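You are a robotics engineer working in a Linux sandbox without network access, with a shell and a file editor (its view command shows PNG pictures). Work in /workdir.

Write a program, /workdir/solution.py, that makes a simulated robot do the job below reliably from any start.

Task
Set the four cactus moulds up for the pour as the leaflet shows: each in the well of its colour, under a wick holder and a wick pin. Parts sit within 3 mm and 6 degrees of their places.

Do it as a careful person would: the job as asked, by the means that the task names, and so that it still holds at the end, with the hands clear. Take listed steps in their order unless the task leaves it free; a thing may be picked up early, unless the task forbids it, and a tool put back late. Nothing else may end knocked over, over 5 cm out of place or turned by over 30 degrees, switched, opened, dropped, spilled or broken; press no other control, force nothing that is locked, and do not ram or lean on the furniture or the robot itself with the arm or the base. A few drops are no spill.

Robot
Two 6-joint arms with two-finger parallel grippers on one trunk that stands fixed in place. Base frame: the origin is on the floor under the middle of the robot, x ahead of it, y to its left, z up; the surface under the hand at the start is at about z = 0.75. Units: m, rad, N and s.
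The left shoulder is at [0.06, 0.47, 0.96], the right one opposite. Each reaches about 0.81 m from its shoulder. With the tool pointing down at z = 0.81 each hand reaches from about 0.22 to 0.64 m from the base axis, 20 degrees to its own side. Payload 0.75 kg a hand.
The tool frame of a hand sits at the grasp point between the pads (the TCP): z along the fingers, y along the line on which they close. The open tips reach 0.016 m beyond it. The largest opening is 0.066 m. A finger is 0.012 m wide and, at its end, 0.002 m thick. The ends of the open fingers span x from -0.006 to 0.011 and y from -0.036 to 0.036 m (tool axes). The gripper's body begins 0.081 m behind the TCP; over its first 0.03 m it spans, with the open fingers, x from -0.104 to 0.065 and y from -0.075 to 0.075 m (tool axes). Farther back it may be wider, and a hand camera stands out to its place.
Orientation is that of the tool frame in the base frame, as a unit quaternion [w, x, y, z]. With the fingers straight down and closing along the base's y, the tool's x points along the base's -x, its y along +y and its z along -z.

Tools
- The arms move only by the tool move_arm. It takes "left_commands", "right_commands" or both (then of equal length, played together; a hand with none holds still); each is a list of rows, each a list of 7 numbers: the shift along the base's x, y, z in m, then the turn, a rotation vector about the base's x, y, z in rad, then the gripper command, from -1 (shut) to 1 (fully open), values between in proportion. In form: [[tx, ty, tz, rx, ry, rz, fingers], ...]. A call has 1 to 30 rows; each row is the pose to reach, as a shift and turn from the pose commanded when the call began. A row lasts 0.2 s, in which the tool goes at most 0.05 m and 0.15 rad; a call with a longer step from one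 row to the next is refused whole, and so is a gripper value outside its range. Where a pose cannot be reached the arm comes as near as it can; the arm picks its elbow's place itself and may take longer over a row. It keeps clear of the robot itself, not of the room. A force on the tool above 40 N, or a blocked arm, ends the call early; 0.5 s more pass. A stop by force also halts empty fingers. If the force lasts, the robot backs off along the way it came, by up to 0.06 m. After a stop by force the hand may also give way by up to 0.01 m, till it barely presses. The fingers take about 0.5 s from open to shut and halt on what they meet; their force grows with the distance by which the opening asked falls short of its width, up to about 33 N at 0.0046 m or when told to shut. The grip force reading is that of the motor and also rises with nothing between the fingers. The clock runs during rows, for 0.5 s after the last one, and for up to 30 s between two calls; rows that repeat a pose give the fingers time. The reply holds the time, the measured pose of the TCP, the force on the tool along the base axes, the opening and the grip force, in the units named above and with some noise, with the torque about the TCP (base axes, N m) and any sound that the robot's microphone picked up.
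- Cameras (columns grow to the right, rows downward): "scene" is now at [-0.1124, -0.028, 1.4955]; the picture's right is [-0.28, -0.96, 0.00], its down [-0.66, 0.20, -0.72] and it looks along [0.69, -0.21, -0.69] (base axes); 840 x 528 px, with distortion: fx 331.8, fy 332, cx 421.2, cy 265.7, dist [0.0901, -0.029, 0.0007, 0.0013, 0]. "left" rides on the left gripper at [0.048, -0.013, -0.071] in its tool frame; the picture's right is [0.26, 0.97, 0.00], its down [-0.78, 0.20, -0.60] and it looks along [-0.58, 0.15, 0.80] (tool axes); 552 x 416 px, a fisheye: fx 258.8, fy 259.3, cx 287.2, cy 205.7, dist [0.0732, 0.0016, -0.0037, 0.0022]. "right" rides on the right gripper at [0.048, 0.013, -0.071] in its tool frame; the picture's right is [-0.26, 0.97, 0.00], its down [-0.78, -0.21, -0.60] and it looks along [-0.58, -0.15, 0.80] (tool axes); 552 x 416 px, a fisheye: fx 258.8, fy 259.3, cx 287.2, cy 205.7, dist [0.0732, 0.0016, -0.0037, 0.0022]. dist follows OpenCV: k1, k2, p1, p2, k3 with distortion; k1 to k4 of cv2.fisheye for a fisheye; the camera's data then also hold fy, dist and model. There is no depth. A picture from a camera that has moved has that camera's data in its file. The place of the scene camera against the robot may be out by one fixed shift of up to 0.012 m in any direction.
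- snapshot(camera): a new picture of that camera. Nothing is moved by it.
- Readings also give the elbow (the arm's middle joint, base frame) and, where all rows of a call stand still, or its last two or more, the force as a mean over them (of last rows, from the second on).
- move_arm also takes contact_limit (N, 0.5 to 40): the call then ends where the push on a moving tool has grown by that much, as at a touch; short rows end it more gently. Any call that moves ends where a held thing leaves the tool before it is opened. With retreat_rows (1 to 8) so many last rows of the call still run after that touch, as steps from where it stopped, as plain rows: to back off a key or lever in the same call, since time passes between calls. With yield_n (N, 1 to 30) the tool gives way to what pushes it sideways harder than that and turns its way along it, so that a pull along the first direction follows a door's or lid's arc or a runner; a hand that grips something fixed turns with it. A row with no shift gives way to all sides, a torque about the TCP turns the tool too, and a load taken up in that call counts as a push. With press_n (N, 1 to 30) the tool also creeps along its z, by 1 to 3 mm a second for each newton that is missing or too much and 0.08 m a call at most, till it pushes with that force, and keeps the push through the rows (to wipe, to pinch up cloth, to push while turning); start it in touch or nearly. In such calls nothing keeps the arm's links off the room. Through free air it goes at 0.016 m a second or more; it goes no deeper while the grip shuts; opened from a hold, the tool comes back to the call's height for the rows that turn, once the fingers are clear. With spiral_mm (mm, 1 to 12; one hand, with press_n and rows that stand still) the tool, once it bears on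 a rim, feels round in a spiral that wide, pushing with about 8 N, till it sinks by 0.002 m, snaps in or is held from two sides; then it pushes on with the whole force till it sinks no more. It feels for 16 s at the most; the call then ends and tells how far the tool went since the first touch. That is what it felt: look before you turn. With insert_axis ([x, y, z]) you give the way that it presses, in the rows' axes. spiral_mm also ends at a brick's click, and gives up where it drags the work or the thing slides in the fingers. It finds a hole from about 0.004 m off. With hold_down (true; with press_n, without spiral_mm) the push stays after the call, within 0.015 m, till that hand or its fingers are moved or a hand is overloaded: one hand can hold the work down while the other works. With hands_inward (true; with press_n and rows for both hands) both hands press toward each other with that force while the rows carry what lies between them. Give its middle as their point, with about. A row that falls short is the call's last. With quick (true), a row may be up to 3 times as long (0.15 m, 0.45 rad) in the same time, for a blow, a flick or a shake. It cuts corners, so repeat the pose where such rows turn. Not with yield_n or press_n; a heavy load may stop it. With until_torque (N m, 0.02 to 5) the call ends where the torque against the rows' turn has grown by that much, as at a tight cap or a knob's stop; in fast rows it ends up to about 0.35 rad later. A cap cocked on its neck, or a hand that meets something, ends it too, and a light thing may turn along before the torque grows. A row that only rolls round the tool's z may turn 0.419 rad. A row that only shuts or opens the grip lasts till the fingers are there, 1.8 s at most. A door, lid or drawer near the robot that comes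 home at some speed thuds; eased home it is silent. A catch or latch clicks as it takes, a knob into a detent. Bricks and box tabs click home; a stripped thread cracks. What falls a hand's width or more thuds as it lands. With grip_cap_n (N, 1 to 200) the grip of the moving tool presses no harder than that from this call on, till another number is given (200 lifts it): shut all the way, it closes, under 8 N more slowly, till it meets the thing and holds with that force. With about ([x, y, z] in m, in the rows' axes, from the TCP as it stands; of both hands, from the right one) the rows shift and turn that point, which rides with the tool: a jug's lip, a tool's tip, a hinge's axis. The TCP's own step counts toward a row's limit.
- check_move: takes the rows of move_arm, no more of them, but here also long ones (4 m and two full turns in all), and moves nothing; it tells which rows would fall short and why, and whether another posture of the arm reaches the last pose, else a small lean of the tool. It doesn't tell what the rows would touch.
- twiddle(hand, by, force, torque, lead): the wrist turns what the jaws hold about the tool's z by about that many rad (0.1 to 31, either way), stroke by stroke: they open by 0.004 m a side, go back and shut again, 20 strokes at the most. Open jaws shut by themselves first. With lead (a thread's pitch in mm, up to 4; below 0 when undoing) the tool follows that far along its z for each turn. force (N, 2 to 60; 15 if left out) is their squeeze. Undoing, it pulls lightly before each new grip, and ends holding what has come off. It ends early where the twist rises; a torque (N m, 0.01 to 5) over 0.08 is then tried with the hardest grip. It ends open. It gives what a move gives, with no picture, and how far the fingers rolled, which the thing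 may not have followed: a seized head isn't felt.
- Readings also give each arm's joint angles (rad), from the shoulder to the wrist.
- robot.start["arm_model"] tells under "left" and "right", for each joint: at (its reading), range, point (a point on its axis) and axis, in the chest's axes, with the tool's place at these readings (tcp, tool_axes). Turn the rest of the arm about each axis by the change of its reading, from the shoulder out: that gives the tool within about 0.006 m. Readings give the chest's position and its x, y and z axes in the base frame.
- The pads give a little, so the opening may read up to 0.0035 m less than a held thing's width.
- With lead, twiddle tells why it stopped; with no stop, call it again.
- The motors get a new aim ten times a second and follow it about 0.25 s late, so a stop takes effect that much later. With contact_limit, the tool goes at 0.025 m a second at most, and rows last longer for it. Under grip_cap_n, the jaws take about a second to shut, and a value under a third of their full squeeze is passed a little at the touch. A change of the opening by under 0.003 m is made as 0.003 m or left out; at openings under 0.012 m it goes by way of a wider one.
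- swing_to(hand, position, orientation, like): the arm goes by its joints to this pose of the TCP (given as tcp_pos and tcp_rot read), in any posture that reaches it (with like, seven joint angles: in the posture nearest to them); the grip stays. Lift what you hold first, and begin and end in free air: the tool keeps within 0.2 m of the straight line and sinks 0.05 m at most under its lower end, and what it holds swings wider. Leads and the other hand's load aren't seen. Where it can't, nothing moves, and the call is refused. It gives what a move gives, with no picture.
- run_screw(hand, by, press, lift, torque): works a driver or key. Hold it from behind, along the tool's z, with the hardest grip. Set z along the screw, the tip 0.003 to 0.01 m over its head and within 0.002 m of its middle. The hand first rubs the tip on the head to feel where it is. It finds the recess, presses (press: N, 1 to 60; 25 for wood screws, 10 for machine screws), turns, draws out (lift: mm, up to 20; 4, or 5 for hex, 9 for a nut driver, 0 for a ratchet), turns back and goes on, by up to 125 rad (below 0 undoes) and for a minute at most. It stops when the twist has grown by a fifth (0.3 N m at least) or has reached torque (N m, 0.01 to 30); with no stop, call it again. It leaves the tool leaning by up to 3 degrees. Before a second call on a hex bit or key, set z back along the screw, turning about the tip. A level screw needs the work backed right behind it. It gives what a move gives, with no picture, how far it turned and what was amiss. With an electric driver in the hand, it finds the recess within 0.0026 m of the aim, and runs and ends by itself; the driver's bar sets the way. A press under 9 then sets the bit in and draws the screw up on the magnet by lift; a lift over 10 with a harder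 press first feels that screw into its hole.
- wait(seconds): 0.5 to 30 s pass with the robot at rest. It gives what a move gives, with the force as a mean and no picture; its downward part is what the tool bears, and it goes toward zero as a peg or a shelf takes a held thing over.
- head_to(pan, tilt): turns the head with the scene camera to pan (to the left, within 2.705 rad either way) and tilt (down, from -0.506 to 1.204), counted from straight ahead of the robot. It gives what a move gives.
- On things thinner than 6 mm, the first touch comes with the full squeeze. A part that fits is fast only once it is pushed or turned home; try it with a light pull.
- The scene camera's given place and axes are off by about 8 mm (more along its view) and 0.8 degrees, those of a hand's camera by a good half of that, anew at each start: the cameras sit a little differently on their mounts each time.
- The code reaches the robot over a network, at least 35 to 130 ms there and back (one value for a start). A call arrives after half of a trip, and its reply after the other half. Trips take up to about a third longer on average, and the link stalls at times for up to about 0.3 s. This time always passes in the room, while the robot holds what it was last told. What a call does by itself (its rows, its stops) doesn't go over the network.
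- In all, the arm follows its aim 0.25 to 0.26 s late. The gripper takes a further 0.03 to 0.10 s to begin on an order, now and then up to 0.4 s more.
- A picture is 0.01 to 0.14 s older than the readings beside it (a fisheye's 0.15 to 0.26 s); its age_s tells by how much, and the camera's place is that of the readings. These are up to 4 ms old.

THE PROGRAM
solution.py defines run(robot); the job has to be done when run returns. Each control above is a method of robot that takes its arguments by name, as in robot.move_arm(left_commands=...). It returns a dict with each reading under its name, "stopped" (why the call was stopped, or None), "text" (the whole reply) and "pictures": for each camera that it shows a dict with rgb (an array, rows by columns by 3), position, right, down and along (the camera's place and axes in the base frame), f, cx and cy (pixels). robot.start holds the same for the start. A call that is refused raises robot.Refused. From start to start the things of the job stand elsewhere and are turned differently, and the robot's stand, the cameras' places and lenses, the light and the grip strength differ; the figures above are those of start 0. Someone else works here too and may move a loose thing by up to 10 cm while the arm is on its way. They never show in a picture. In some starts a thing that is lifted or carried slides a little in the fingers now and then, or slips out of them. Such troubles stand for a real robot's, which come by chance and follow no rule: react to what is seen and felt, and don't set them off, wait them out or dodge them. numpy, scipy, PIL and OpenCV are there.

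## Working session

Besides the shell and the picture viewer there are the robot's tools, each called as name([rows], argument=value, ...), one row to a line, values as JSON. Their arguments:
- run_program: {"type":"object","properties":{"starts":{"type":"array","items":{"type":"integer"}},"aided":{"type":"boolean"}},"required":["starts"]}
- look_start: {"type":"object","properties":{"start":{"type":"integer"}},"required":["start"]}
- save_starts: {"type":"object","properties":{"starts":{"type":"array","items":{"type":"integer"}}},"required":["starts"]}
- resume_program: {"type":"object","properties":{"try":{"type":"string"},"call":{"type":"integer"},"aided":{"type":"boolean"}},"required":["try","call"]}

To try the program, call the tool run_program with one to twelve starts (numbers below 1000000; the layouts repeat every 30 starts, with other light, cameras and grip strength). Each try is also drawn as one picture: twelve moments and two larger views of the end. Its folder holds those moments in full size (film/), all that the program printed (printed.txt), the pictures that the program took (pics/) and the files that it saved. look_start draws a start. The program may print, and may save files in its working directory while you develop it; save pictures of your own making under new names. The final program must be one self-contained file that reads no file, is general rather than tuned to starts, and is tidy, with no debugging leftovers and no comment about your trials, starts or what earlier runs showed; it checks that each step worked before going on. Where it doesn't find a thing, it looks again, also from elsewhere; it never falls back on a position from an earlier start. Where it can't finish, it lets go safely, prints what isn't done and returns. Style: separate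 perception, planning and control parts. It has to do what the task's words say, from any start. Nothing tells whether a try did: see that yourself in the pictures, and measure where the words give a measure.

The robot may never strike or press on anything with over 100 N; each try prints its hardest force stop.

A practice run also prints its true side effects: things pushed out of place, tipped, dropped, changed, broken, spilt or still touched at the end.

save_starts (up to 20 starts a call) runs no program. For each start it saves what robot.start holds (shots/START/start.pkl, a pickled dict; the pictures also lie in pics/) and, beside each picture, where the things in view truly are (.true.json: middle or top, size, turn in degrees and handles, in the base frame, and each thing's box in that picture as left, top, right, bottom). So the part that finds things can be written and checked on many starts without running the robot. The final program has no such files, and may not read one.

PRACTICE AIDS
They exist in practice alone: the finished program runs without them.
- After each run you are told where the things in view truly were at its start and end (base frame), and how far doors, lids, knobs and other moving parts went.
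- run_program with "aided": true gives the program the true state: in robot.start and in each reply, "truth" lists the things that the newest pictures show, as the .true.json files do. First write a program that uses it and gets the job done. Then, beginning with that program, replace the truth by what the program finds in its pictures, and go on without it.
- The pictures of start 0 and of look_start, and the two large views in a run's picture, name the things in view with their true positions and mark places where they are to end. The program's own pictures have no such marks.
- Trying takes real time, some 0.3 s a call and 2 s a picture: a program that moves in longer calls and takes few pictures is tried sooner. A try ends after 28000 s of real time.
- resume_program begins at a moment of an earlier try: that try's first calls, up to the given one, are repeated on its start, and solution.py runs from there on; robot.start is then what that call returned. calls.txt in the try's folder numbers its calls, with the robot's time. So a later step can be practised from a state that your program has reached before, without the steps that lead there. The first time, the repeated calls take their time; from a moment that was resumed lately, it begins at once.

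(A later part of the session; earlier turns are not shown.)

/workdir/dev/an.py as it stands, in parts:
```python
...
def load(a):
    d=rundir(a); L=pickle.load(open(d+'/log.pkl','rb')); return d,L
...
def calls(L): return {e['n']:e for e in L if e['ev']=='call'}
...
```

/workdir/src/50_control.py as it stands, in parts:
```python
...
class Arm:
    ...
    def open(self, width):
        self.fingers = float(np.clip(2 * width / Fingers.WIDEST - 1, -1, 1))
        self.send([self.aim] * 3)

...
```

```bash
cd /workdir && python3 dev/an.py show 017_start0 55 160 | cut -c1-170 | grep -v ' mv ' ; python3 dev/an.py show 017_start1 470 497 | cut -c1-170;  python3 dev/an.py show 017_start10 355 375 | cut -c1-170
```

```text
56 look [0.0 0.1 0.0] 0.1° board:100 stand:65 H1:16 H3:26 
57 shut w 47.4 f 9.9
58 look [-0.1 -0.1 0.0] 0.1° board:100 stand:71 H1:40 H3:33 load:82 dload [-0.0 -0.5 0.1 -0.7 0.1 0.6] togoal [-0.3 337.7 -7.3] tilt 0.6 E[-0.2 0.5 0.7] t0
60 look [-0.0 -0.0 -0.1] 0.1° board:90 stand:68 H3:46 load:84 dload [0.0 0.2 0.0 -0.1 0.0 0.0] togoal [0.4 336.5 17.5] tilt 0.1 E[0.5 0.5 0.5] t0
--- place [-108.5 74.0 0.1]
64 look [3.5 -2.2 0.7] 0.6° board:45 stand:75 H0:52 H1:27 H2:43 H3:16 load:81 dload [-0.0 0.0 0.0 0.0 -0.0 -0.0] togoal [2.9 -2.6 22.0] tilt 0.4 E[0.5 0.5 0.0] t0
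66 look [-0.4 -0.5 0.3] 0.1° board:47 stand:71 H0:52 H1:18 H2:50 H3:21 load:83 dload [-0.0 -0.0 0.0 0.0 -0.0 -0.0] togoal [0.5 0.3 9.7] tilt 0.3 E[0.0 0.3 0.7] t0
68 look [-0.2 -0.1 -0.2] 0.1° board:40 stand:70 H0:49 H1:30 H2:51 H3:27 load:84 dload [0.0 0.0 0.0 0.0 -0.0 -0.0] togoal [0.4 0.6 0.5] tilt 0.3 E[-0.3 -0.4 0.6] t1
71 look [0.2 0.2 0.4] 0.2° board:29 stand:76 H0:48 H1:17 H2:39 H3:13 
71 MISHAP a part isn't where it was
71 # recover 
73 swing_to None
75 look [0.0 0.1 0.0] 0.2° board:70 stand:88 H0:43 H2:44 
75 find H1 False False
78 swing_to None
78 # survey True
79 find H1 False False
===== ('Mould', 'yellow')
--- pick Mye right [304.8 4.3 759.7] lean 7
84 look [-0.0 -0.0 0.4] 0.3° board:72 stand:90 
86 look [0.0 0.3 -0.1] 0.1° board:73 stand:83 
88 look [-0.0 0.1 0.2] 0.1° board:71 stand:85 
91 look [0.0 -0.0 -0.0] 0.1° board:71 stand:80 
92 shut w 46.5 f 8.9
93 look [0.0 -0.1 -0.2] 0.1° board:72 stand:83 load:81 dload [-0.9 -0.5 -0.1 -0.5 -0.3 0.8] E[-1.6 -1.2 1.3] t0
95 look [0.1 -0.1 0.3] 0.0° board:74 stand:88 load:82 dload [-0.0 0.2 -0.0 -0.1 0.0 0.0] E[-0.8 -0.9 0.4] t0
--- place [-0.0 -40.0 8.0]
99 look [-0.7 -0.5 -0.9] 0.2° stand:85 load:79 dload [-0.0 0.0 0.0 -0.0 0.0 0.0] togoal [-1.1 0.3 36.4] tilt 0.3 E[-1.1 -0.7 0.4] t1
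101 look [-0.0 0.1 0.0] 0.1° stand:84 load:79 dload [0.0 0.0 0.0 0.0 0.0 0.0] togoal [-1.1 0.2 23.9] tilt 0.4 E[-0.0 -0.7 0.9] t0
103 look [-0.1 -0.1 0.1] 0.0° stand:86 load:84 dload [-0.0 0.0 0.0 0.0 0.0 -0.0] togoal [-0.4 0.2 17.1] tilt 0.3 E[-0.4 -0.7 1.1] t0
105 look [-0.0 -0.0 -0.1] 0.1° stand:85 load:81 dload [-0.0 -0.0 -0.0 -0.0 0.0 0.0] togoal [-0.3 -0.0 7.8] tilt 0.4 E[-0.3 0.0 0.8] t1
107 look [-0.0 0.0 -0.1] 0.1° stand:83 load:82 dload [0.1 -0.3 -0.0 0.1 0.0 0.1] togoal [-0.1 -0.4 0.6] tilt 0.2 E[-0.1 -0.4 0.6] t0
110 look [-0.0 -0.4 0.2] 0.0° stand:90 
110 accept Mye True [0.0 -40.1 8.7] tilt 0.3
===== ('Mould', 'blue')
113 swing_to None
--- pick Mbl left [314.1 234.8 759.1] lean 15
117 look [-1.2 -0.2 0.3] 0.1° board:87 stand:57 
119 look [-0.3 -0.2 -0.4] 0.1° board:86 stand:49 
121 look [-0.1 -0.1 -0.2] 0.1° board:85 stand:54 
122 shut w 46.2 f 9.7
123 look [0.0 -0.2 0.0] 0.0° board:83 stand:58 load:81 dload [0.1 -0.9 0.1 -1.2 0.2 1.5] E[-1.9 2.1 1.7] t0
125 look [0.0 0.2 0.2] 0.0° board:88 stand:60 load:83 dload [-0.0 0.2 -0.0 -0.1 0.0 0.1] E[-0.7 1.2 0.8] t0
--- place [0.0 40.0 8.0]
129 look [-0.3 0.6 -0.4] 0.1° stand:86 load:79 dload [0.0 0.0 -0.0 -0.0 -0.0 0.0] togoal [0.1 0.5 34.3] tilt 0.2 E[0.0 0.5 0.3] t0
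131 look [0.1 -0.2 -0.0] 0.0° stand:84 load:77 dload [0.0 0.0 0.0 -0.0 0.0 0.0] togoal [-0.9 0.1 22.9] tilt 0.2 E[-0.8 0.0 -0.1] t0
133 look [-0.1 0.0 0.3] 0.0° stand:83 load:81 dload [-0.0 0.0 0.0 -0.0 0.0 0.0] togoal [-0.8 -0.1 17.8] tilt 0.1 E[-0.8 0.9 -0.2] t0
135 look [-0.0 -0.0 0.0] 0.1° stand:76 Mye:58 load:85 dload [-0.0 -0.0 -0.0 -0.0 0.0 0.0] togoal [-0.8 -0.2 9.4] tilt 0.0 E[-0.8 0.7 0.4] t0
137 look [0.0 -0.0 -0.1] 0.0° stand:78 load:88 dload [-0.0 0.0 -0.0 -0.0 0.0 0.0] togoal [-0.9 -0.1 1.9] tilt 0.2 E[-0.8 0.9 -0.1] t0
140 look [0.1 0.3 -0.2] 0.0° stand:86 
140 accept Mbl True [-0.4 39.5 8.0] tilt 0.2
===== ('Mould', 'pink')
--- pick Mpi left [414.1 234.2 759.1] lean 7
145 LOOK FAILED
146 LOOK FAILED
146 MISHAP the left camera doesn't show the kit where it should be
146 # recover 
148 swing_to None
150 LOOK FAILED
152 swing_to None
152 # survey True
153 find H1 False False
153 find Mpi True [337.4 220.3 759.0][0.0 0.0 10.0]
===== ('Mould', 'pink')
--- pick Mpi left [337.4 220.3 759.0] lean 7
157 look [-0.5 -0.2 0.1] 0.2° board:100 stand:78 
159 look [-0.2 -0.1 -0.3] 0.1° board:86 stand:70 Mbl:58 
161 look [0.1 0.1 -0.1] 0.1° board:83 stand:68 
471 look [-0.1 -0.1 -0.1] 0.0° board:100 stand:78 load:88 dload [0.0 -0.1 -0.0 0.0 0.0 -0.0] togoal [0.4 0.1 55.5] tilt 0.1 E[0.3 0.8 -0.0] t0
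472  mv r g F [-0.3 -0.1 -8.5] err [-1.1 -0.4 -0.9] 0.2° w 12.8 F [-1.8 -1.6 -1.4]
473 look [0.1 0.1 0.1] 0.1° board:100 stand:85 load:85 dload [-0.0 0.0 0.0 0.0 -0.0 -0.0] togoal [-1.0 -0.1 46.2] tilt 0.1 E[0.9 0.6 -0.3] t0
474  mv r g   [1.0 0.2 -8.2] err [-0.4 0.6 0.3] 0.2° w 12.8 F [-0.7 -1.0 0.5]
475 look [0.1 -0.0 -0.1] 0.0° board:100 stand:91 load:83 dload [-0.0 0.0 -0.0 -0.0 -0.0 -0.0] togoal [-0.3 0.5 38.2] tilt 0.1 E[0.5 1.2 -0.4] t0
476  mv r g   [0.3 -0.5 -36.2] err [-0.1 0.5 0.5] 0.1° w 12.8 F [0.9 -0.3 0.6]
477 look [0.1 0.1 0.2] 0.1° board:88 stand:89 load:69 dload [-0.0 0.0 0.0 -0.0 -0.0 0.0] togoal [-0.3 0.6 2.7] tilt 0.2 E[0.6 1.3 0.2] t1
479  mv r g F [0.0 0.0 30.0] err [-0.6 0.4 -0.9] 0.2° w 20.8 F [2.3 2.1 -1.6]
480 look [0.5 -0.1 0.0] 0.1° board:100 stand:90 
480 accept P2 True [-0.6 119.9 9.4] tilt 0.2
===== ('Pin', 'blue')
--- pick P1 right [324.5 -292.9 762.0] lean 15
481  mv r   F [-127.6 -337.6 5.5] err [0.4 -0.9 1.0] 0.2° w 20.8 F [3.1 2.4 -1.5]
483 look [-0.2 -0.6 0.7] 0.2° board:94 stand:63 Mpu:39 
484  mv r   F [1.0 1.8 -29.5] err [-0.4 -0.5 0.8] 0.3° w 28.8 F [-0.1 -0.6 1.4]
485 look [0.0 -0.2 -0.1] 0.1° board:86 stand:67 H1:48 H3:57 
486  mv r g F [0.3 0.8 -17.7] err [-0.8 0.7 -1.3] 0.2° w 28.8 F [-0.5 -0.6 0.4]
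487 look [-0.0 0.0 0.3] 0.3° board:72 stand:69 H1:35 H3:19 
487 MISHAP a part isn't where it was
487 # recover 
489  mv r g   [0.0 0.0 135.4] err [0.2 1.2 -2.3] 0.4° w 28.8 F [-0.1 0.0 -1.0]
490 swing_to None
492 look [0.5 -0.0 0.1] 0.2° board:92 stand:72 Mye:53 
492 find H3 True [454.3 -112.1 807.8][-0.0 0.6 10.0]
===== ('Holder', 'yellow')
492 MISHAP no part for it can be found and grasped
492 # recover 
493  mv r g   [0.0 0.0 30.0] err [-0.5 0.3 -2.5] 0.2° w 65.8 F [0.7 -0.4 -2.1]
494 swing_to None
496 look [0.4 0.2 0.4] 0.1° board:92 stand:79 
===== ('Holder', 'yellow')
496 MISHAP no part for it can be found and grasped
496 # recover 
497  mv r g   [0.0 0.0 30.0] err [-0.2 0.1 -3.4] 0.5° w 65.8 F [0.0 0.2 -1.2]
356 look [0.1 -0.2 -0.1] 0.1° board:92 stand:83 load:85 dload [0.1 -0.0 -0.0 0.0 0.0 0.0] togoal [-0.5 -0.6 14.4] tilt 0.1 E[0.5 0.4 -0.1] t0
357  mv r g   [0.6 0.6 -9.4] err [-0.2 -0.6 -0.7] 0.2° w 13.4 F [0.0 0.7 1.8]
358 look [-0.1 0.1 -0.1] 0.1° board:90 stand:89 load:89 dload [0.1 0.0 0.0 0.0 0.0 -0.0] togoal [-0.2 -0.7 4.2] tilt 0.3 E[-0.1 0.4 -0.3] t0
359  mv r g   [0.3 0.6 -0.7] err [-0.4 -0.6 -0.3] 0.3° w 13.4 F [-1.0 -1.1 1.8]
360 look [-0.0 0.1 0.1] 0.1° board:94 stand:90 H0:42 load:84 dload [-0.0 0.0 -0.0 0.0 0.0 -0.0] togoal [-0.2 -0.4 3.3] tilt 0.4 E[-0.1 -0.4 -0.2] t0
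362  mv r g F [0.0 0.0 30.0] err [-1.0 -0.7 0.0] 0.2° w 20.3 F [0.5 -0.6 -1.6]
363 look [0.0 -0.4 -0.1] 0.1° board:86 stand:89 
363 accept H2 True [-0.3 -120.2 49.3] tilt 0.2
===== ('Pin', 'pink')
--- pick P2 right [315.2 -295.3 762.0] lean 16
364  mv r   F [-128.3 -48.1 18.0] err [-0.2 -0.1 -0.5] 0.3° w 20.3 F [2.8 1.0 -0.5]
366 look [0.2 0.2 0.7] 0.5° board:64 stand:69 H1:19 H3:43 
366 MISHAP a part isn't where it was
366 # recover 
368  mv r g   [0.0 0.0 117.1] err [1.2 0.1 -0.4] 0.6° w 29.4 F [0.1 0.2 -2.4]
369 swing_to None
371 look [1.0 -0.3 0.1] 0.1° board:80 stand:71 Mpi:45 
371 find H1 True [449.2 -7.2 808.2][-0.1 -0.3 10.0]
===== ('Holder', 'pink')
372  mv r   F [-15.6 -223.6 40.5] err [-0.4 0.8 -0.7] 0.5° w 65.9 F [-2.0 1.2 -1.1]
373 swing_to None
--- pick H1 left [449.2 -7.2 808.2] lean 22
375  mv l   F [154.8 -525.5 -154.0] err [-1.6 0.0 3.8] 0.3° w 58.2 F [-2.7 5.6 -0.7]
376  mv l   F [1.6 -0.0 -3.8] err [-1.7 0.0 -0.1] 0.2° w 58.2 F [-4.0 5.2 0.0]
```

```bash
cd /workdir && python3 dev/an.py pics 017_start6 3 1.0 10 12 18 75 83 120 && cp v/a.png v/b.png && python3 dev/an.py pics 017_start0 3 1.0 56 71 145 && cp v/a.png v/c.png && python3 dev/an.py pics 017_start1 2 1.5 487 492
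```

```text
(no output)
```

View /workdir/v/b.png

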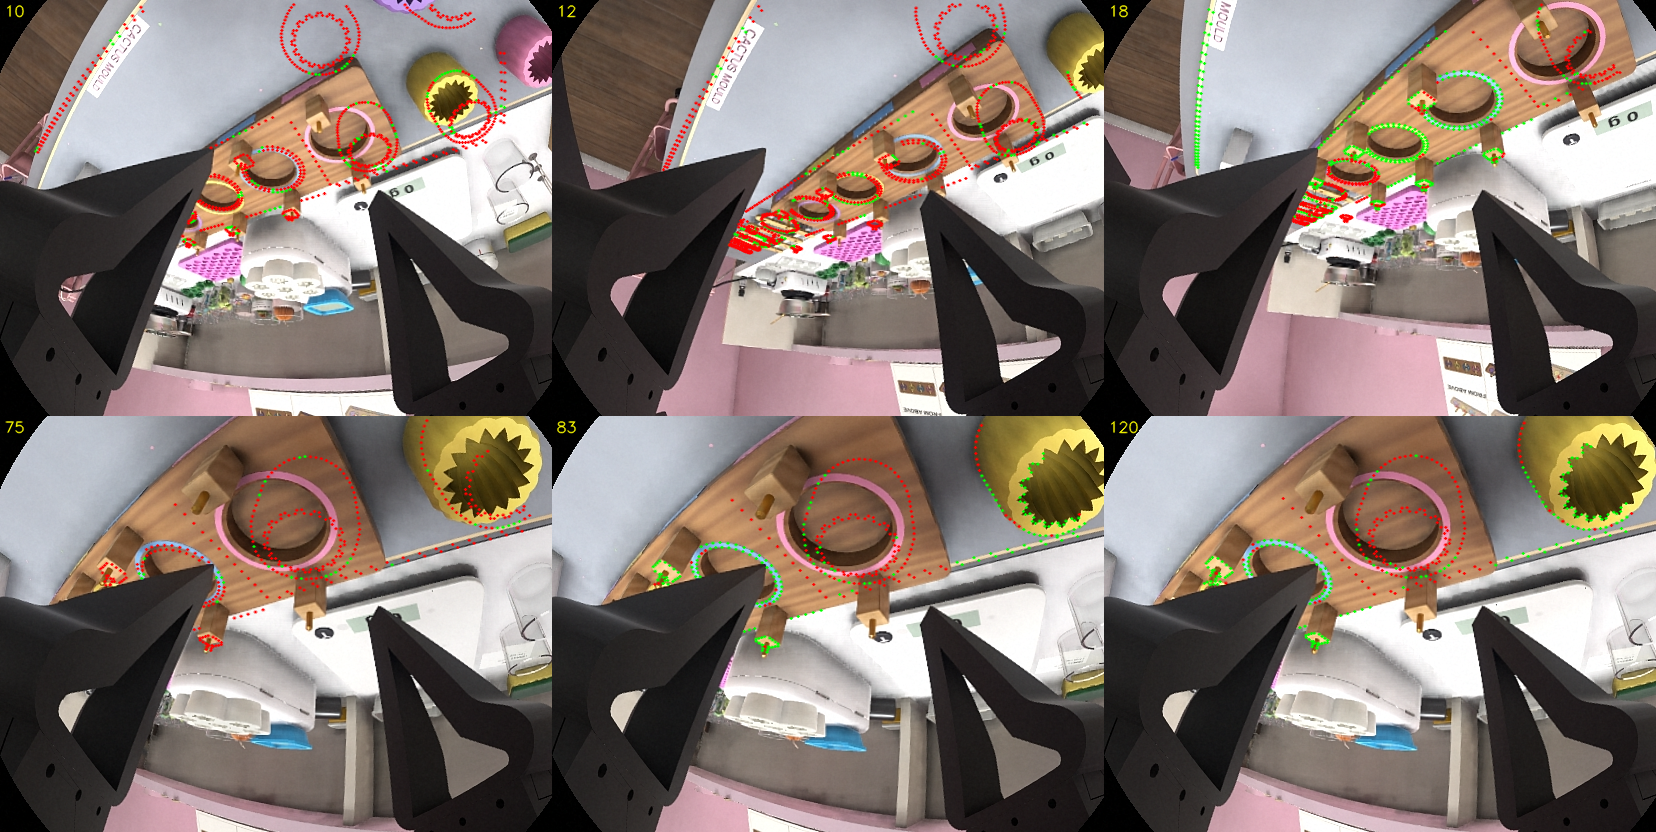

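View /workdir/v/c.png

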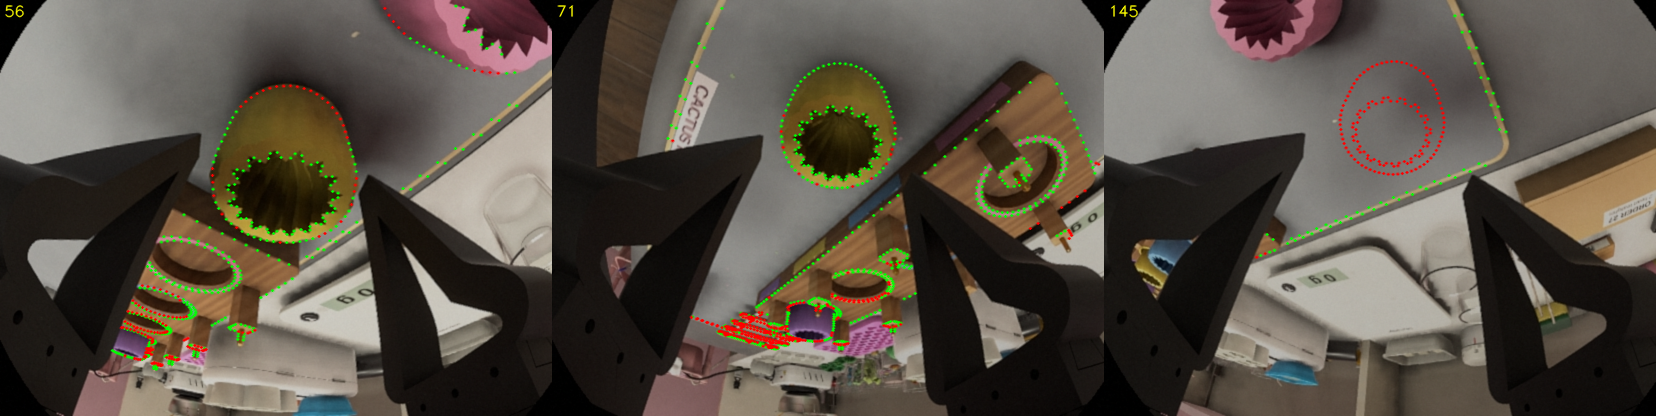

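View /workdir/v/a.png

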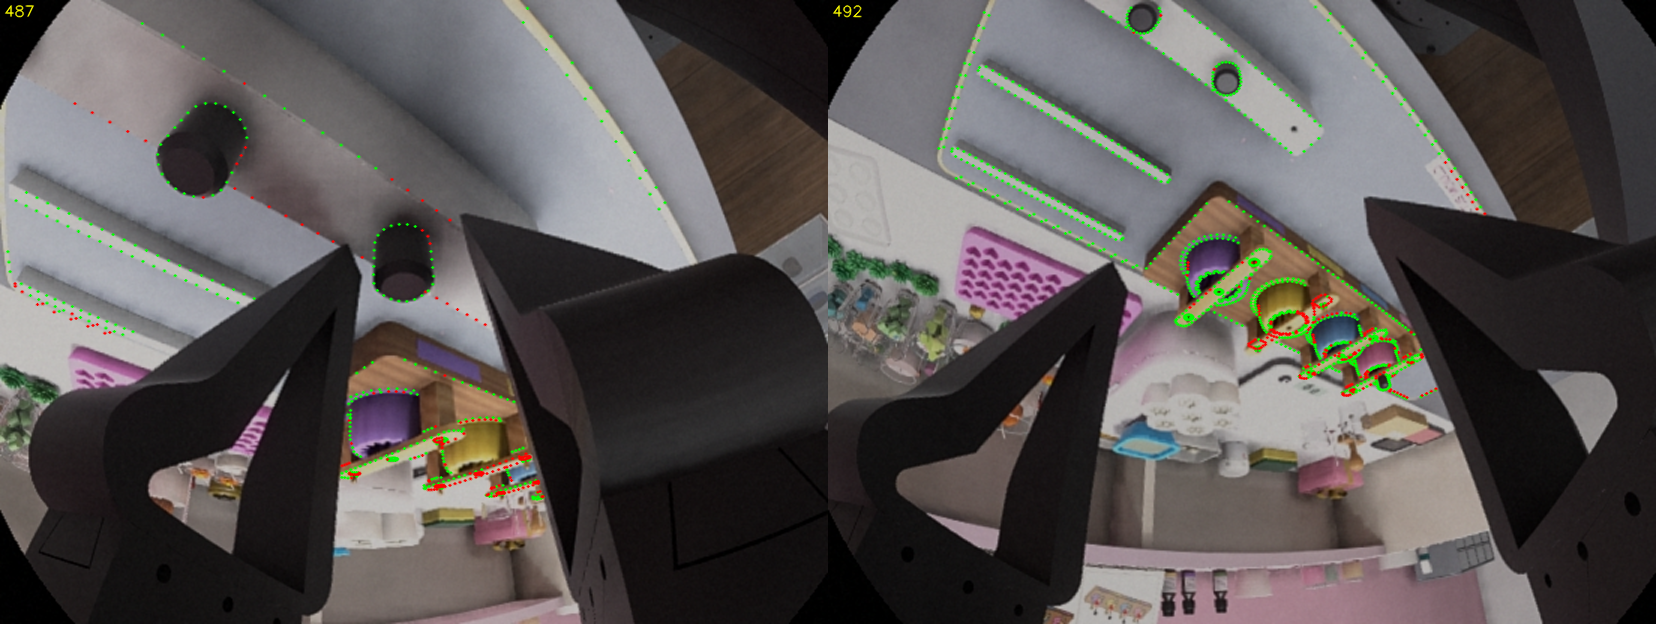

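```bash
cd /workdir && for r in 016_start28 017_start0 017_start1 017_start3 017_start4 017_start10; do python3 dev/an.py show $r 0 16 | grep -E 'look|LOOK' | cut -c1-120; done; python3 dev/an.py pics 016_start27 2 1.5 10 12
```

```text
7 look [9.6 0.3 1.9] 3.3° board:96 stand:88 P2:40 
11 look [14.9 0.7 -0.4] 3.7° board:79 stand:63 H0:34 H1:39 H2:22 H3:29 
6 look [-5.4 6.0 3.7] 5.3° board:98 stand:81 P3:17 
10 look [-2.9 -2.4 3.9] 4.9° board:83 stand:72 
17 look [7.2 -1.4 -0.4] 0.7° board:83 stand:86 
6 look [-11.4 1.2 1.6] 2.3° board:98 stand:79 
10 look [-13.0 -4.2 0.9] 2.9° board:91 stand:77 
17 look [-3.0 -0.6 -0.4] 0.6° board:81 stand:86 
6 look [1.9 -16.2 0.2] 1.1° board:100 stand:81 
10 look [8.0 -10.2 1.9] 3.0° board:78 stand:58 Mpu:55 H0:38 H1:35 H2:33 H3:41 
12 look [7.6 -8.8 2.4] 3.2° board:63 stand:62 H0:34 H1:37 H2:23 H3:33 
6 look [9.0 -15.6 0.4] 4.5° board:97 stand:86 
11 look [19.1 -11.0 -1.5] 2.3° board:85 stand:68 
6 look [-20.4 -2.6 2.6] 3.4° board:89 stand:79 
10 look [-12.8 -4.8 -1.4] 2.2° board:80 stand:73 
17 look [1.6 -1.4 -0.8] 0.7° board:72 stand:74 
```

View /workdir/v/a.png

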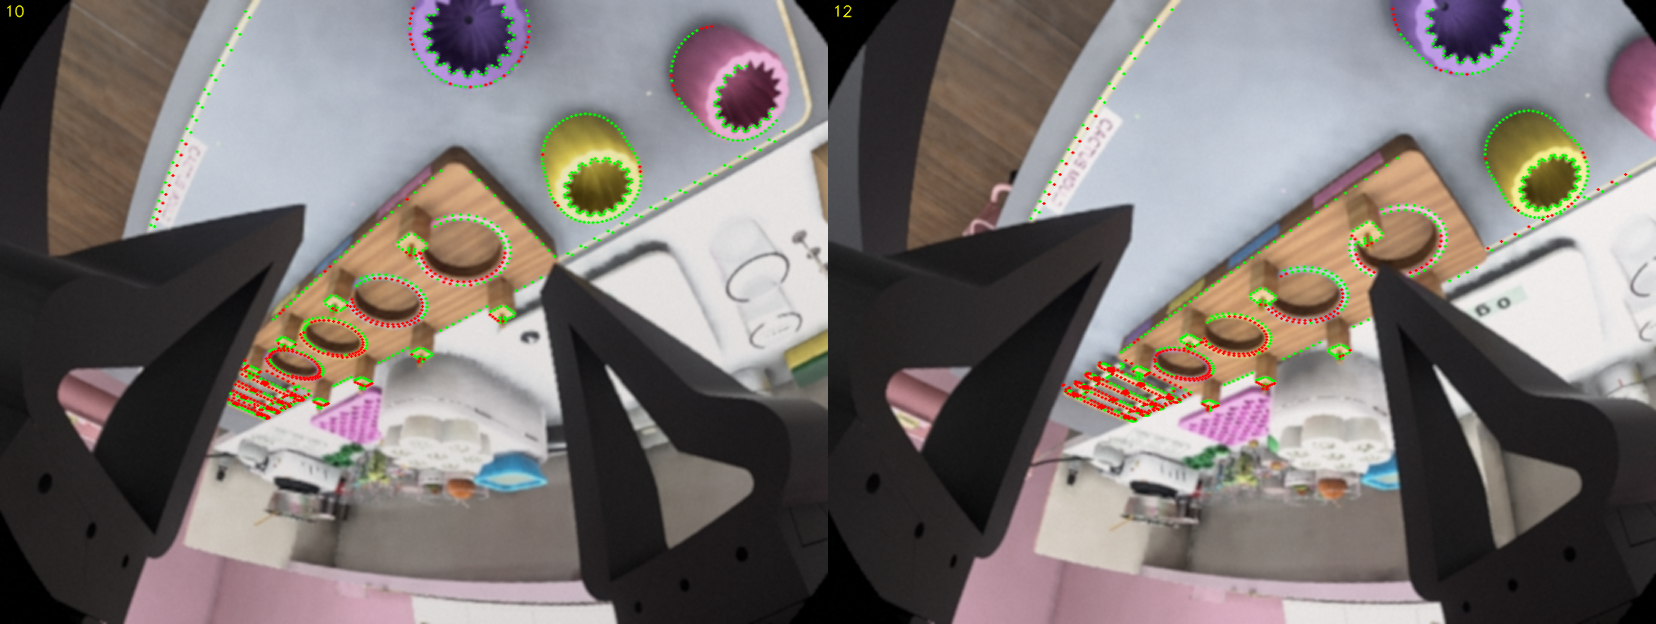

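```bash
cd /workdir && python3 dev/an.py show 017_start1 548 575 | cut -c1-170; python3 - <<'EOF'
exec(open('/workdir/dev/an.py').read().split('\nif __name__')[0])
d,L=load('017_start1'); C=calls(L)
print(C[559]['reply']['text'][:1500]); print([t for t in C[563]['reply']['truth'] if 'pin' in t['name'] and 'pink' not in t['name']])
EOF
```

```text
548 accept P1 True [-0.0 40.4 9.8] tilt 0.1
===== ('Pin', 'purple')
--- pick P3 right [324.8 -343.1 762.0] lean 8
549  mv r   F [-127.8 -309.9 3.7] err [-0.5 0.3 -0.5] 0.4° w 20.9 F [2.7 1.5 -1.1]
551 look [-0.1 -0.3 0.4] 0.2° board:91 
552  mv r   F [0.7 0.1 -27.8] err [-0.5 0.3 -1.8] 0.3° w 28.9 F [1.0 1.0 1.6]
553 look [0.1 0.1 -0.0] 0.1° board:88 
554  mv r g F [0.5 -0.3 -15.2] err [-0.3 0.6 1.6] 0.1° w 28.9 F [-0.2 1.0 0.6]
555 look [-0.0 0.2 -0.2] 0.1° board:86 
556 shut w 13.0 f 14.9
557  mv r g   [0.0 0.0 56.0] err [-0.9 -1.1 -0.9] 0.5° w 13.0 F [0.8 0.3 -1.7]
558 look [0.0 -0.1 0.1] 0.1° board:93 load:82 dload [0.0 0.5 -0.0 0.1 0.2 -0.4] E[0.9 -0.2 1.3] t1
--- place [-0.6 -120.2 10.2]
558 follow Mishap('the right arm stopped: stopped in row 8 (right hand): the held thing left the tool; the commanded pose is now the measured one')
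559 move_arm stopped in row 8 (right hand): the held thing left the tool; the commanded pose is now the measured one
559 MISHAP the right arm stopped: stopped in row 8 (right hand): the held thing left the tool; the commanded pose is now the measured one
559 # recover 
560  mv r g   [0.0 0.0 30.0] err [2.4 1.5 7.3] 0.9° w 0.0 F [0.4 -0.1 -1.7]
561 swing_to None
563 look [0.1 0.1 -0.2] 0.2° board:100 stand:82 
563 find P3 True [367.2 -298.7 760.1][7.2 6.9 0.6]
===== ('Pin', 'purple')
--- pick P0 right [325.1 -393.4 762.0] lean 8
564  mv r   F [-89.5 -154.5 -58.0] err [-1.0 -0.0 1.0] 0.1° w 65.8 F [2.0 0.9 0.1]
566 look [0.2 -0.2 0.2] 0.2° board:87 
567  mv r   F [1.0 0.8 -29.2] err [0.7 -1.0 -0.4] 0.3° w 28.8 F [0.9 0.0 1.6]
568 look [-0.2 0.0 0.2] 0.0° board:92 
569  mv r g F [-0.4 1.0 -16.7] err [1.0 0.2 0.1] 0.2° w 28.8 F [0.4 0.4 1.5]
570 look [-0.1 -0.0 -0.0] 0.1° board:82 
571 shut w 12.8 f 15.0
572  mv r g   [0.0 0.0 56.0] err [-1.0 0.3 -2.0] 0.5° w 12.8 F [0.8 -0.5 -1.3]
573 look [0.3 -0.1 -0.1] 0.1° board:94 load:80 dload [-0.0 0.0 -0.0 0.2 0.4 -0.4] E[0.5 -0.1 0.1] t1
--- place [-0.6 -120.2 10.2]
574  mv r   F [0.0 0.0 5.1] err [-1.8 -0.2 -0.5] 0.5° w 12.8 F [1.0 -0.3 -2.0]
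575  mv r   F [130.8 199.5 15.2] err [-1.0 0.3 0.2] 0.2° w 12.8 F [-3.2 -1.9 -0.5]
576 look [-0.0 0.2 0.3] 0.2° board:100 stand:86 load:86 dload [0.1 0.8 -0.0 -0.1 0.0 0.0] togoal [0.0 0.8 66.5] tilt 1.2 E[1.0 0.4 -0.4] t2
t: 845.8
left_tcp_pos: [0.2984, 0.5197, 1.0264]
left_tcp_rot: [-0.005, 0.003, 1.0, -0.002]
left_force: [0.4, 0.5, 0.3]
left_moment: [0.03, -0.05, -0.01]
left_gripper_width: 0.0205
left_gripper_force: 0.0
left_joint angles: [-0.206, -0.367, 0.0, 2.056, 0.0, 1.464, -0.211]
left_elbow: [0.0091, 0.4591, 1.261]
right_tcp_pos: [0.4254, -0.2403, 0.8905]
right_tcp_rot: [0.048, -0.262, 0.964, 0.018]
right_force: [-2.7, -1.2, -0.2]
right_moment: [0.08, -0.04, 0.0]
right_gripper_width: 0.0
right_gripper_force: 23.0
right_joint angles: [0.557, 0.3, 0.0, 1.756, 0.009, 0.983, 0.021]
right_elbow: [0.1829, -0.3928, 1.2289]
right joints allow a turn about the tool's z of: [2.967, -2.967]
chest position: [-0.0, -0.0002, 0.9602]
chest axes: [[1.0, 0.0, 0.0], [0.0, 1.0, 0.0], [0.0, 0.0, 1.0]]
head pan, tilt: [-0.152, 0.949]
stopped in row 8 (right hand): the held thing left the tool; the commanded pose is now the measured one
[{'name': 'wick pin', 'centre': [0.465, 0.049, 0.799], 'size': [0.014, 0.014, 0.06], 'yaw': -89.0, 'tilt': 0, 'foot_top_z': [0.768, 0.829]}, {'name': 'wick pin', 'centre': [0.466, -0.03, 0.799], 'size': [0.014, 0.014, 0.06], 'yaw': -85.0, 'tilt': 0, 'foot_top_z': [0.768, 0.829]}, {'name': 'wick pin', 'centre': [0.399, -0.275, 0.766], 'size': [0.014, 0.014, 0.06], 'yaw': -47.0, 'tilt': 90, 'foot_top_z': [0.756, 0.776]}, {'name': 'wick pin', 'centre': [0.335, -0.39, 0.792], 'size': [0.014, 0.014, 0.06], 'yaw': -90.0, 'tilt': 0, 'foot_top_z': [0.761, 0.822]}]
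```

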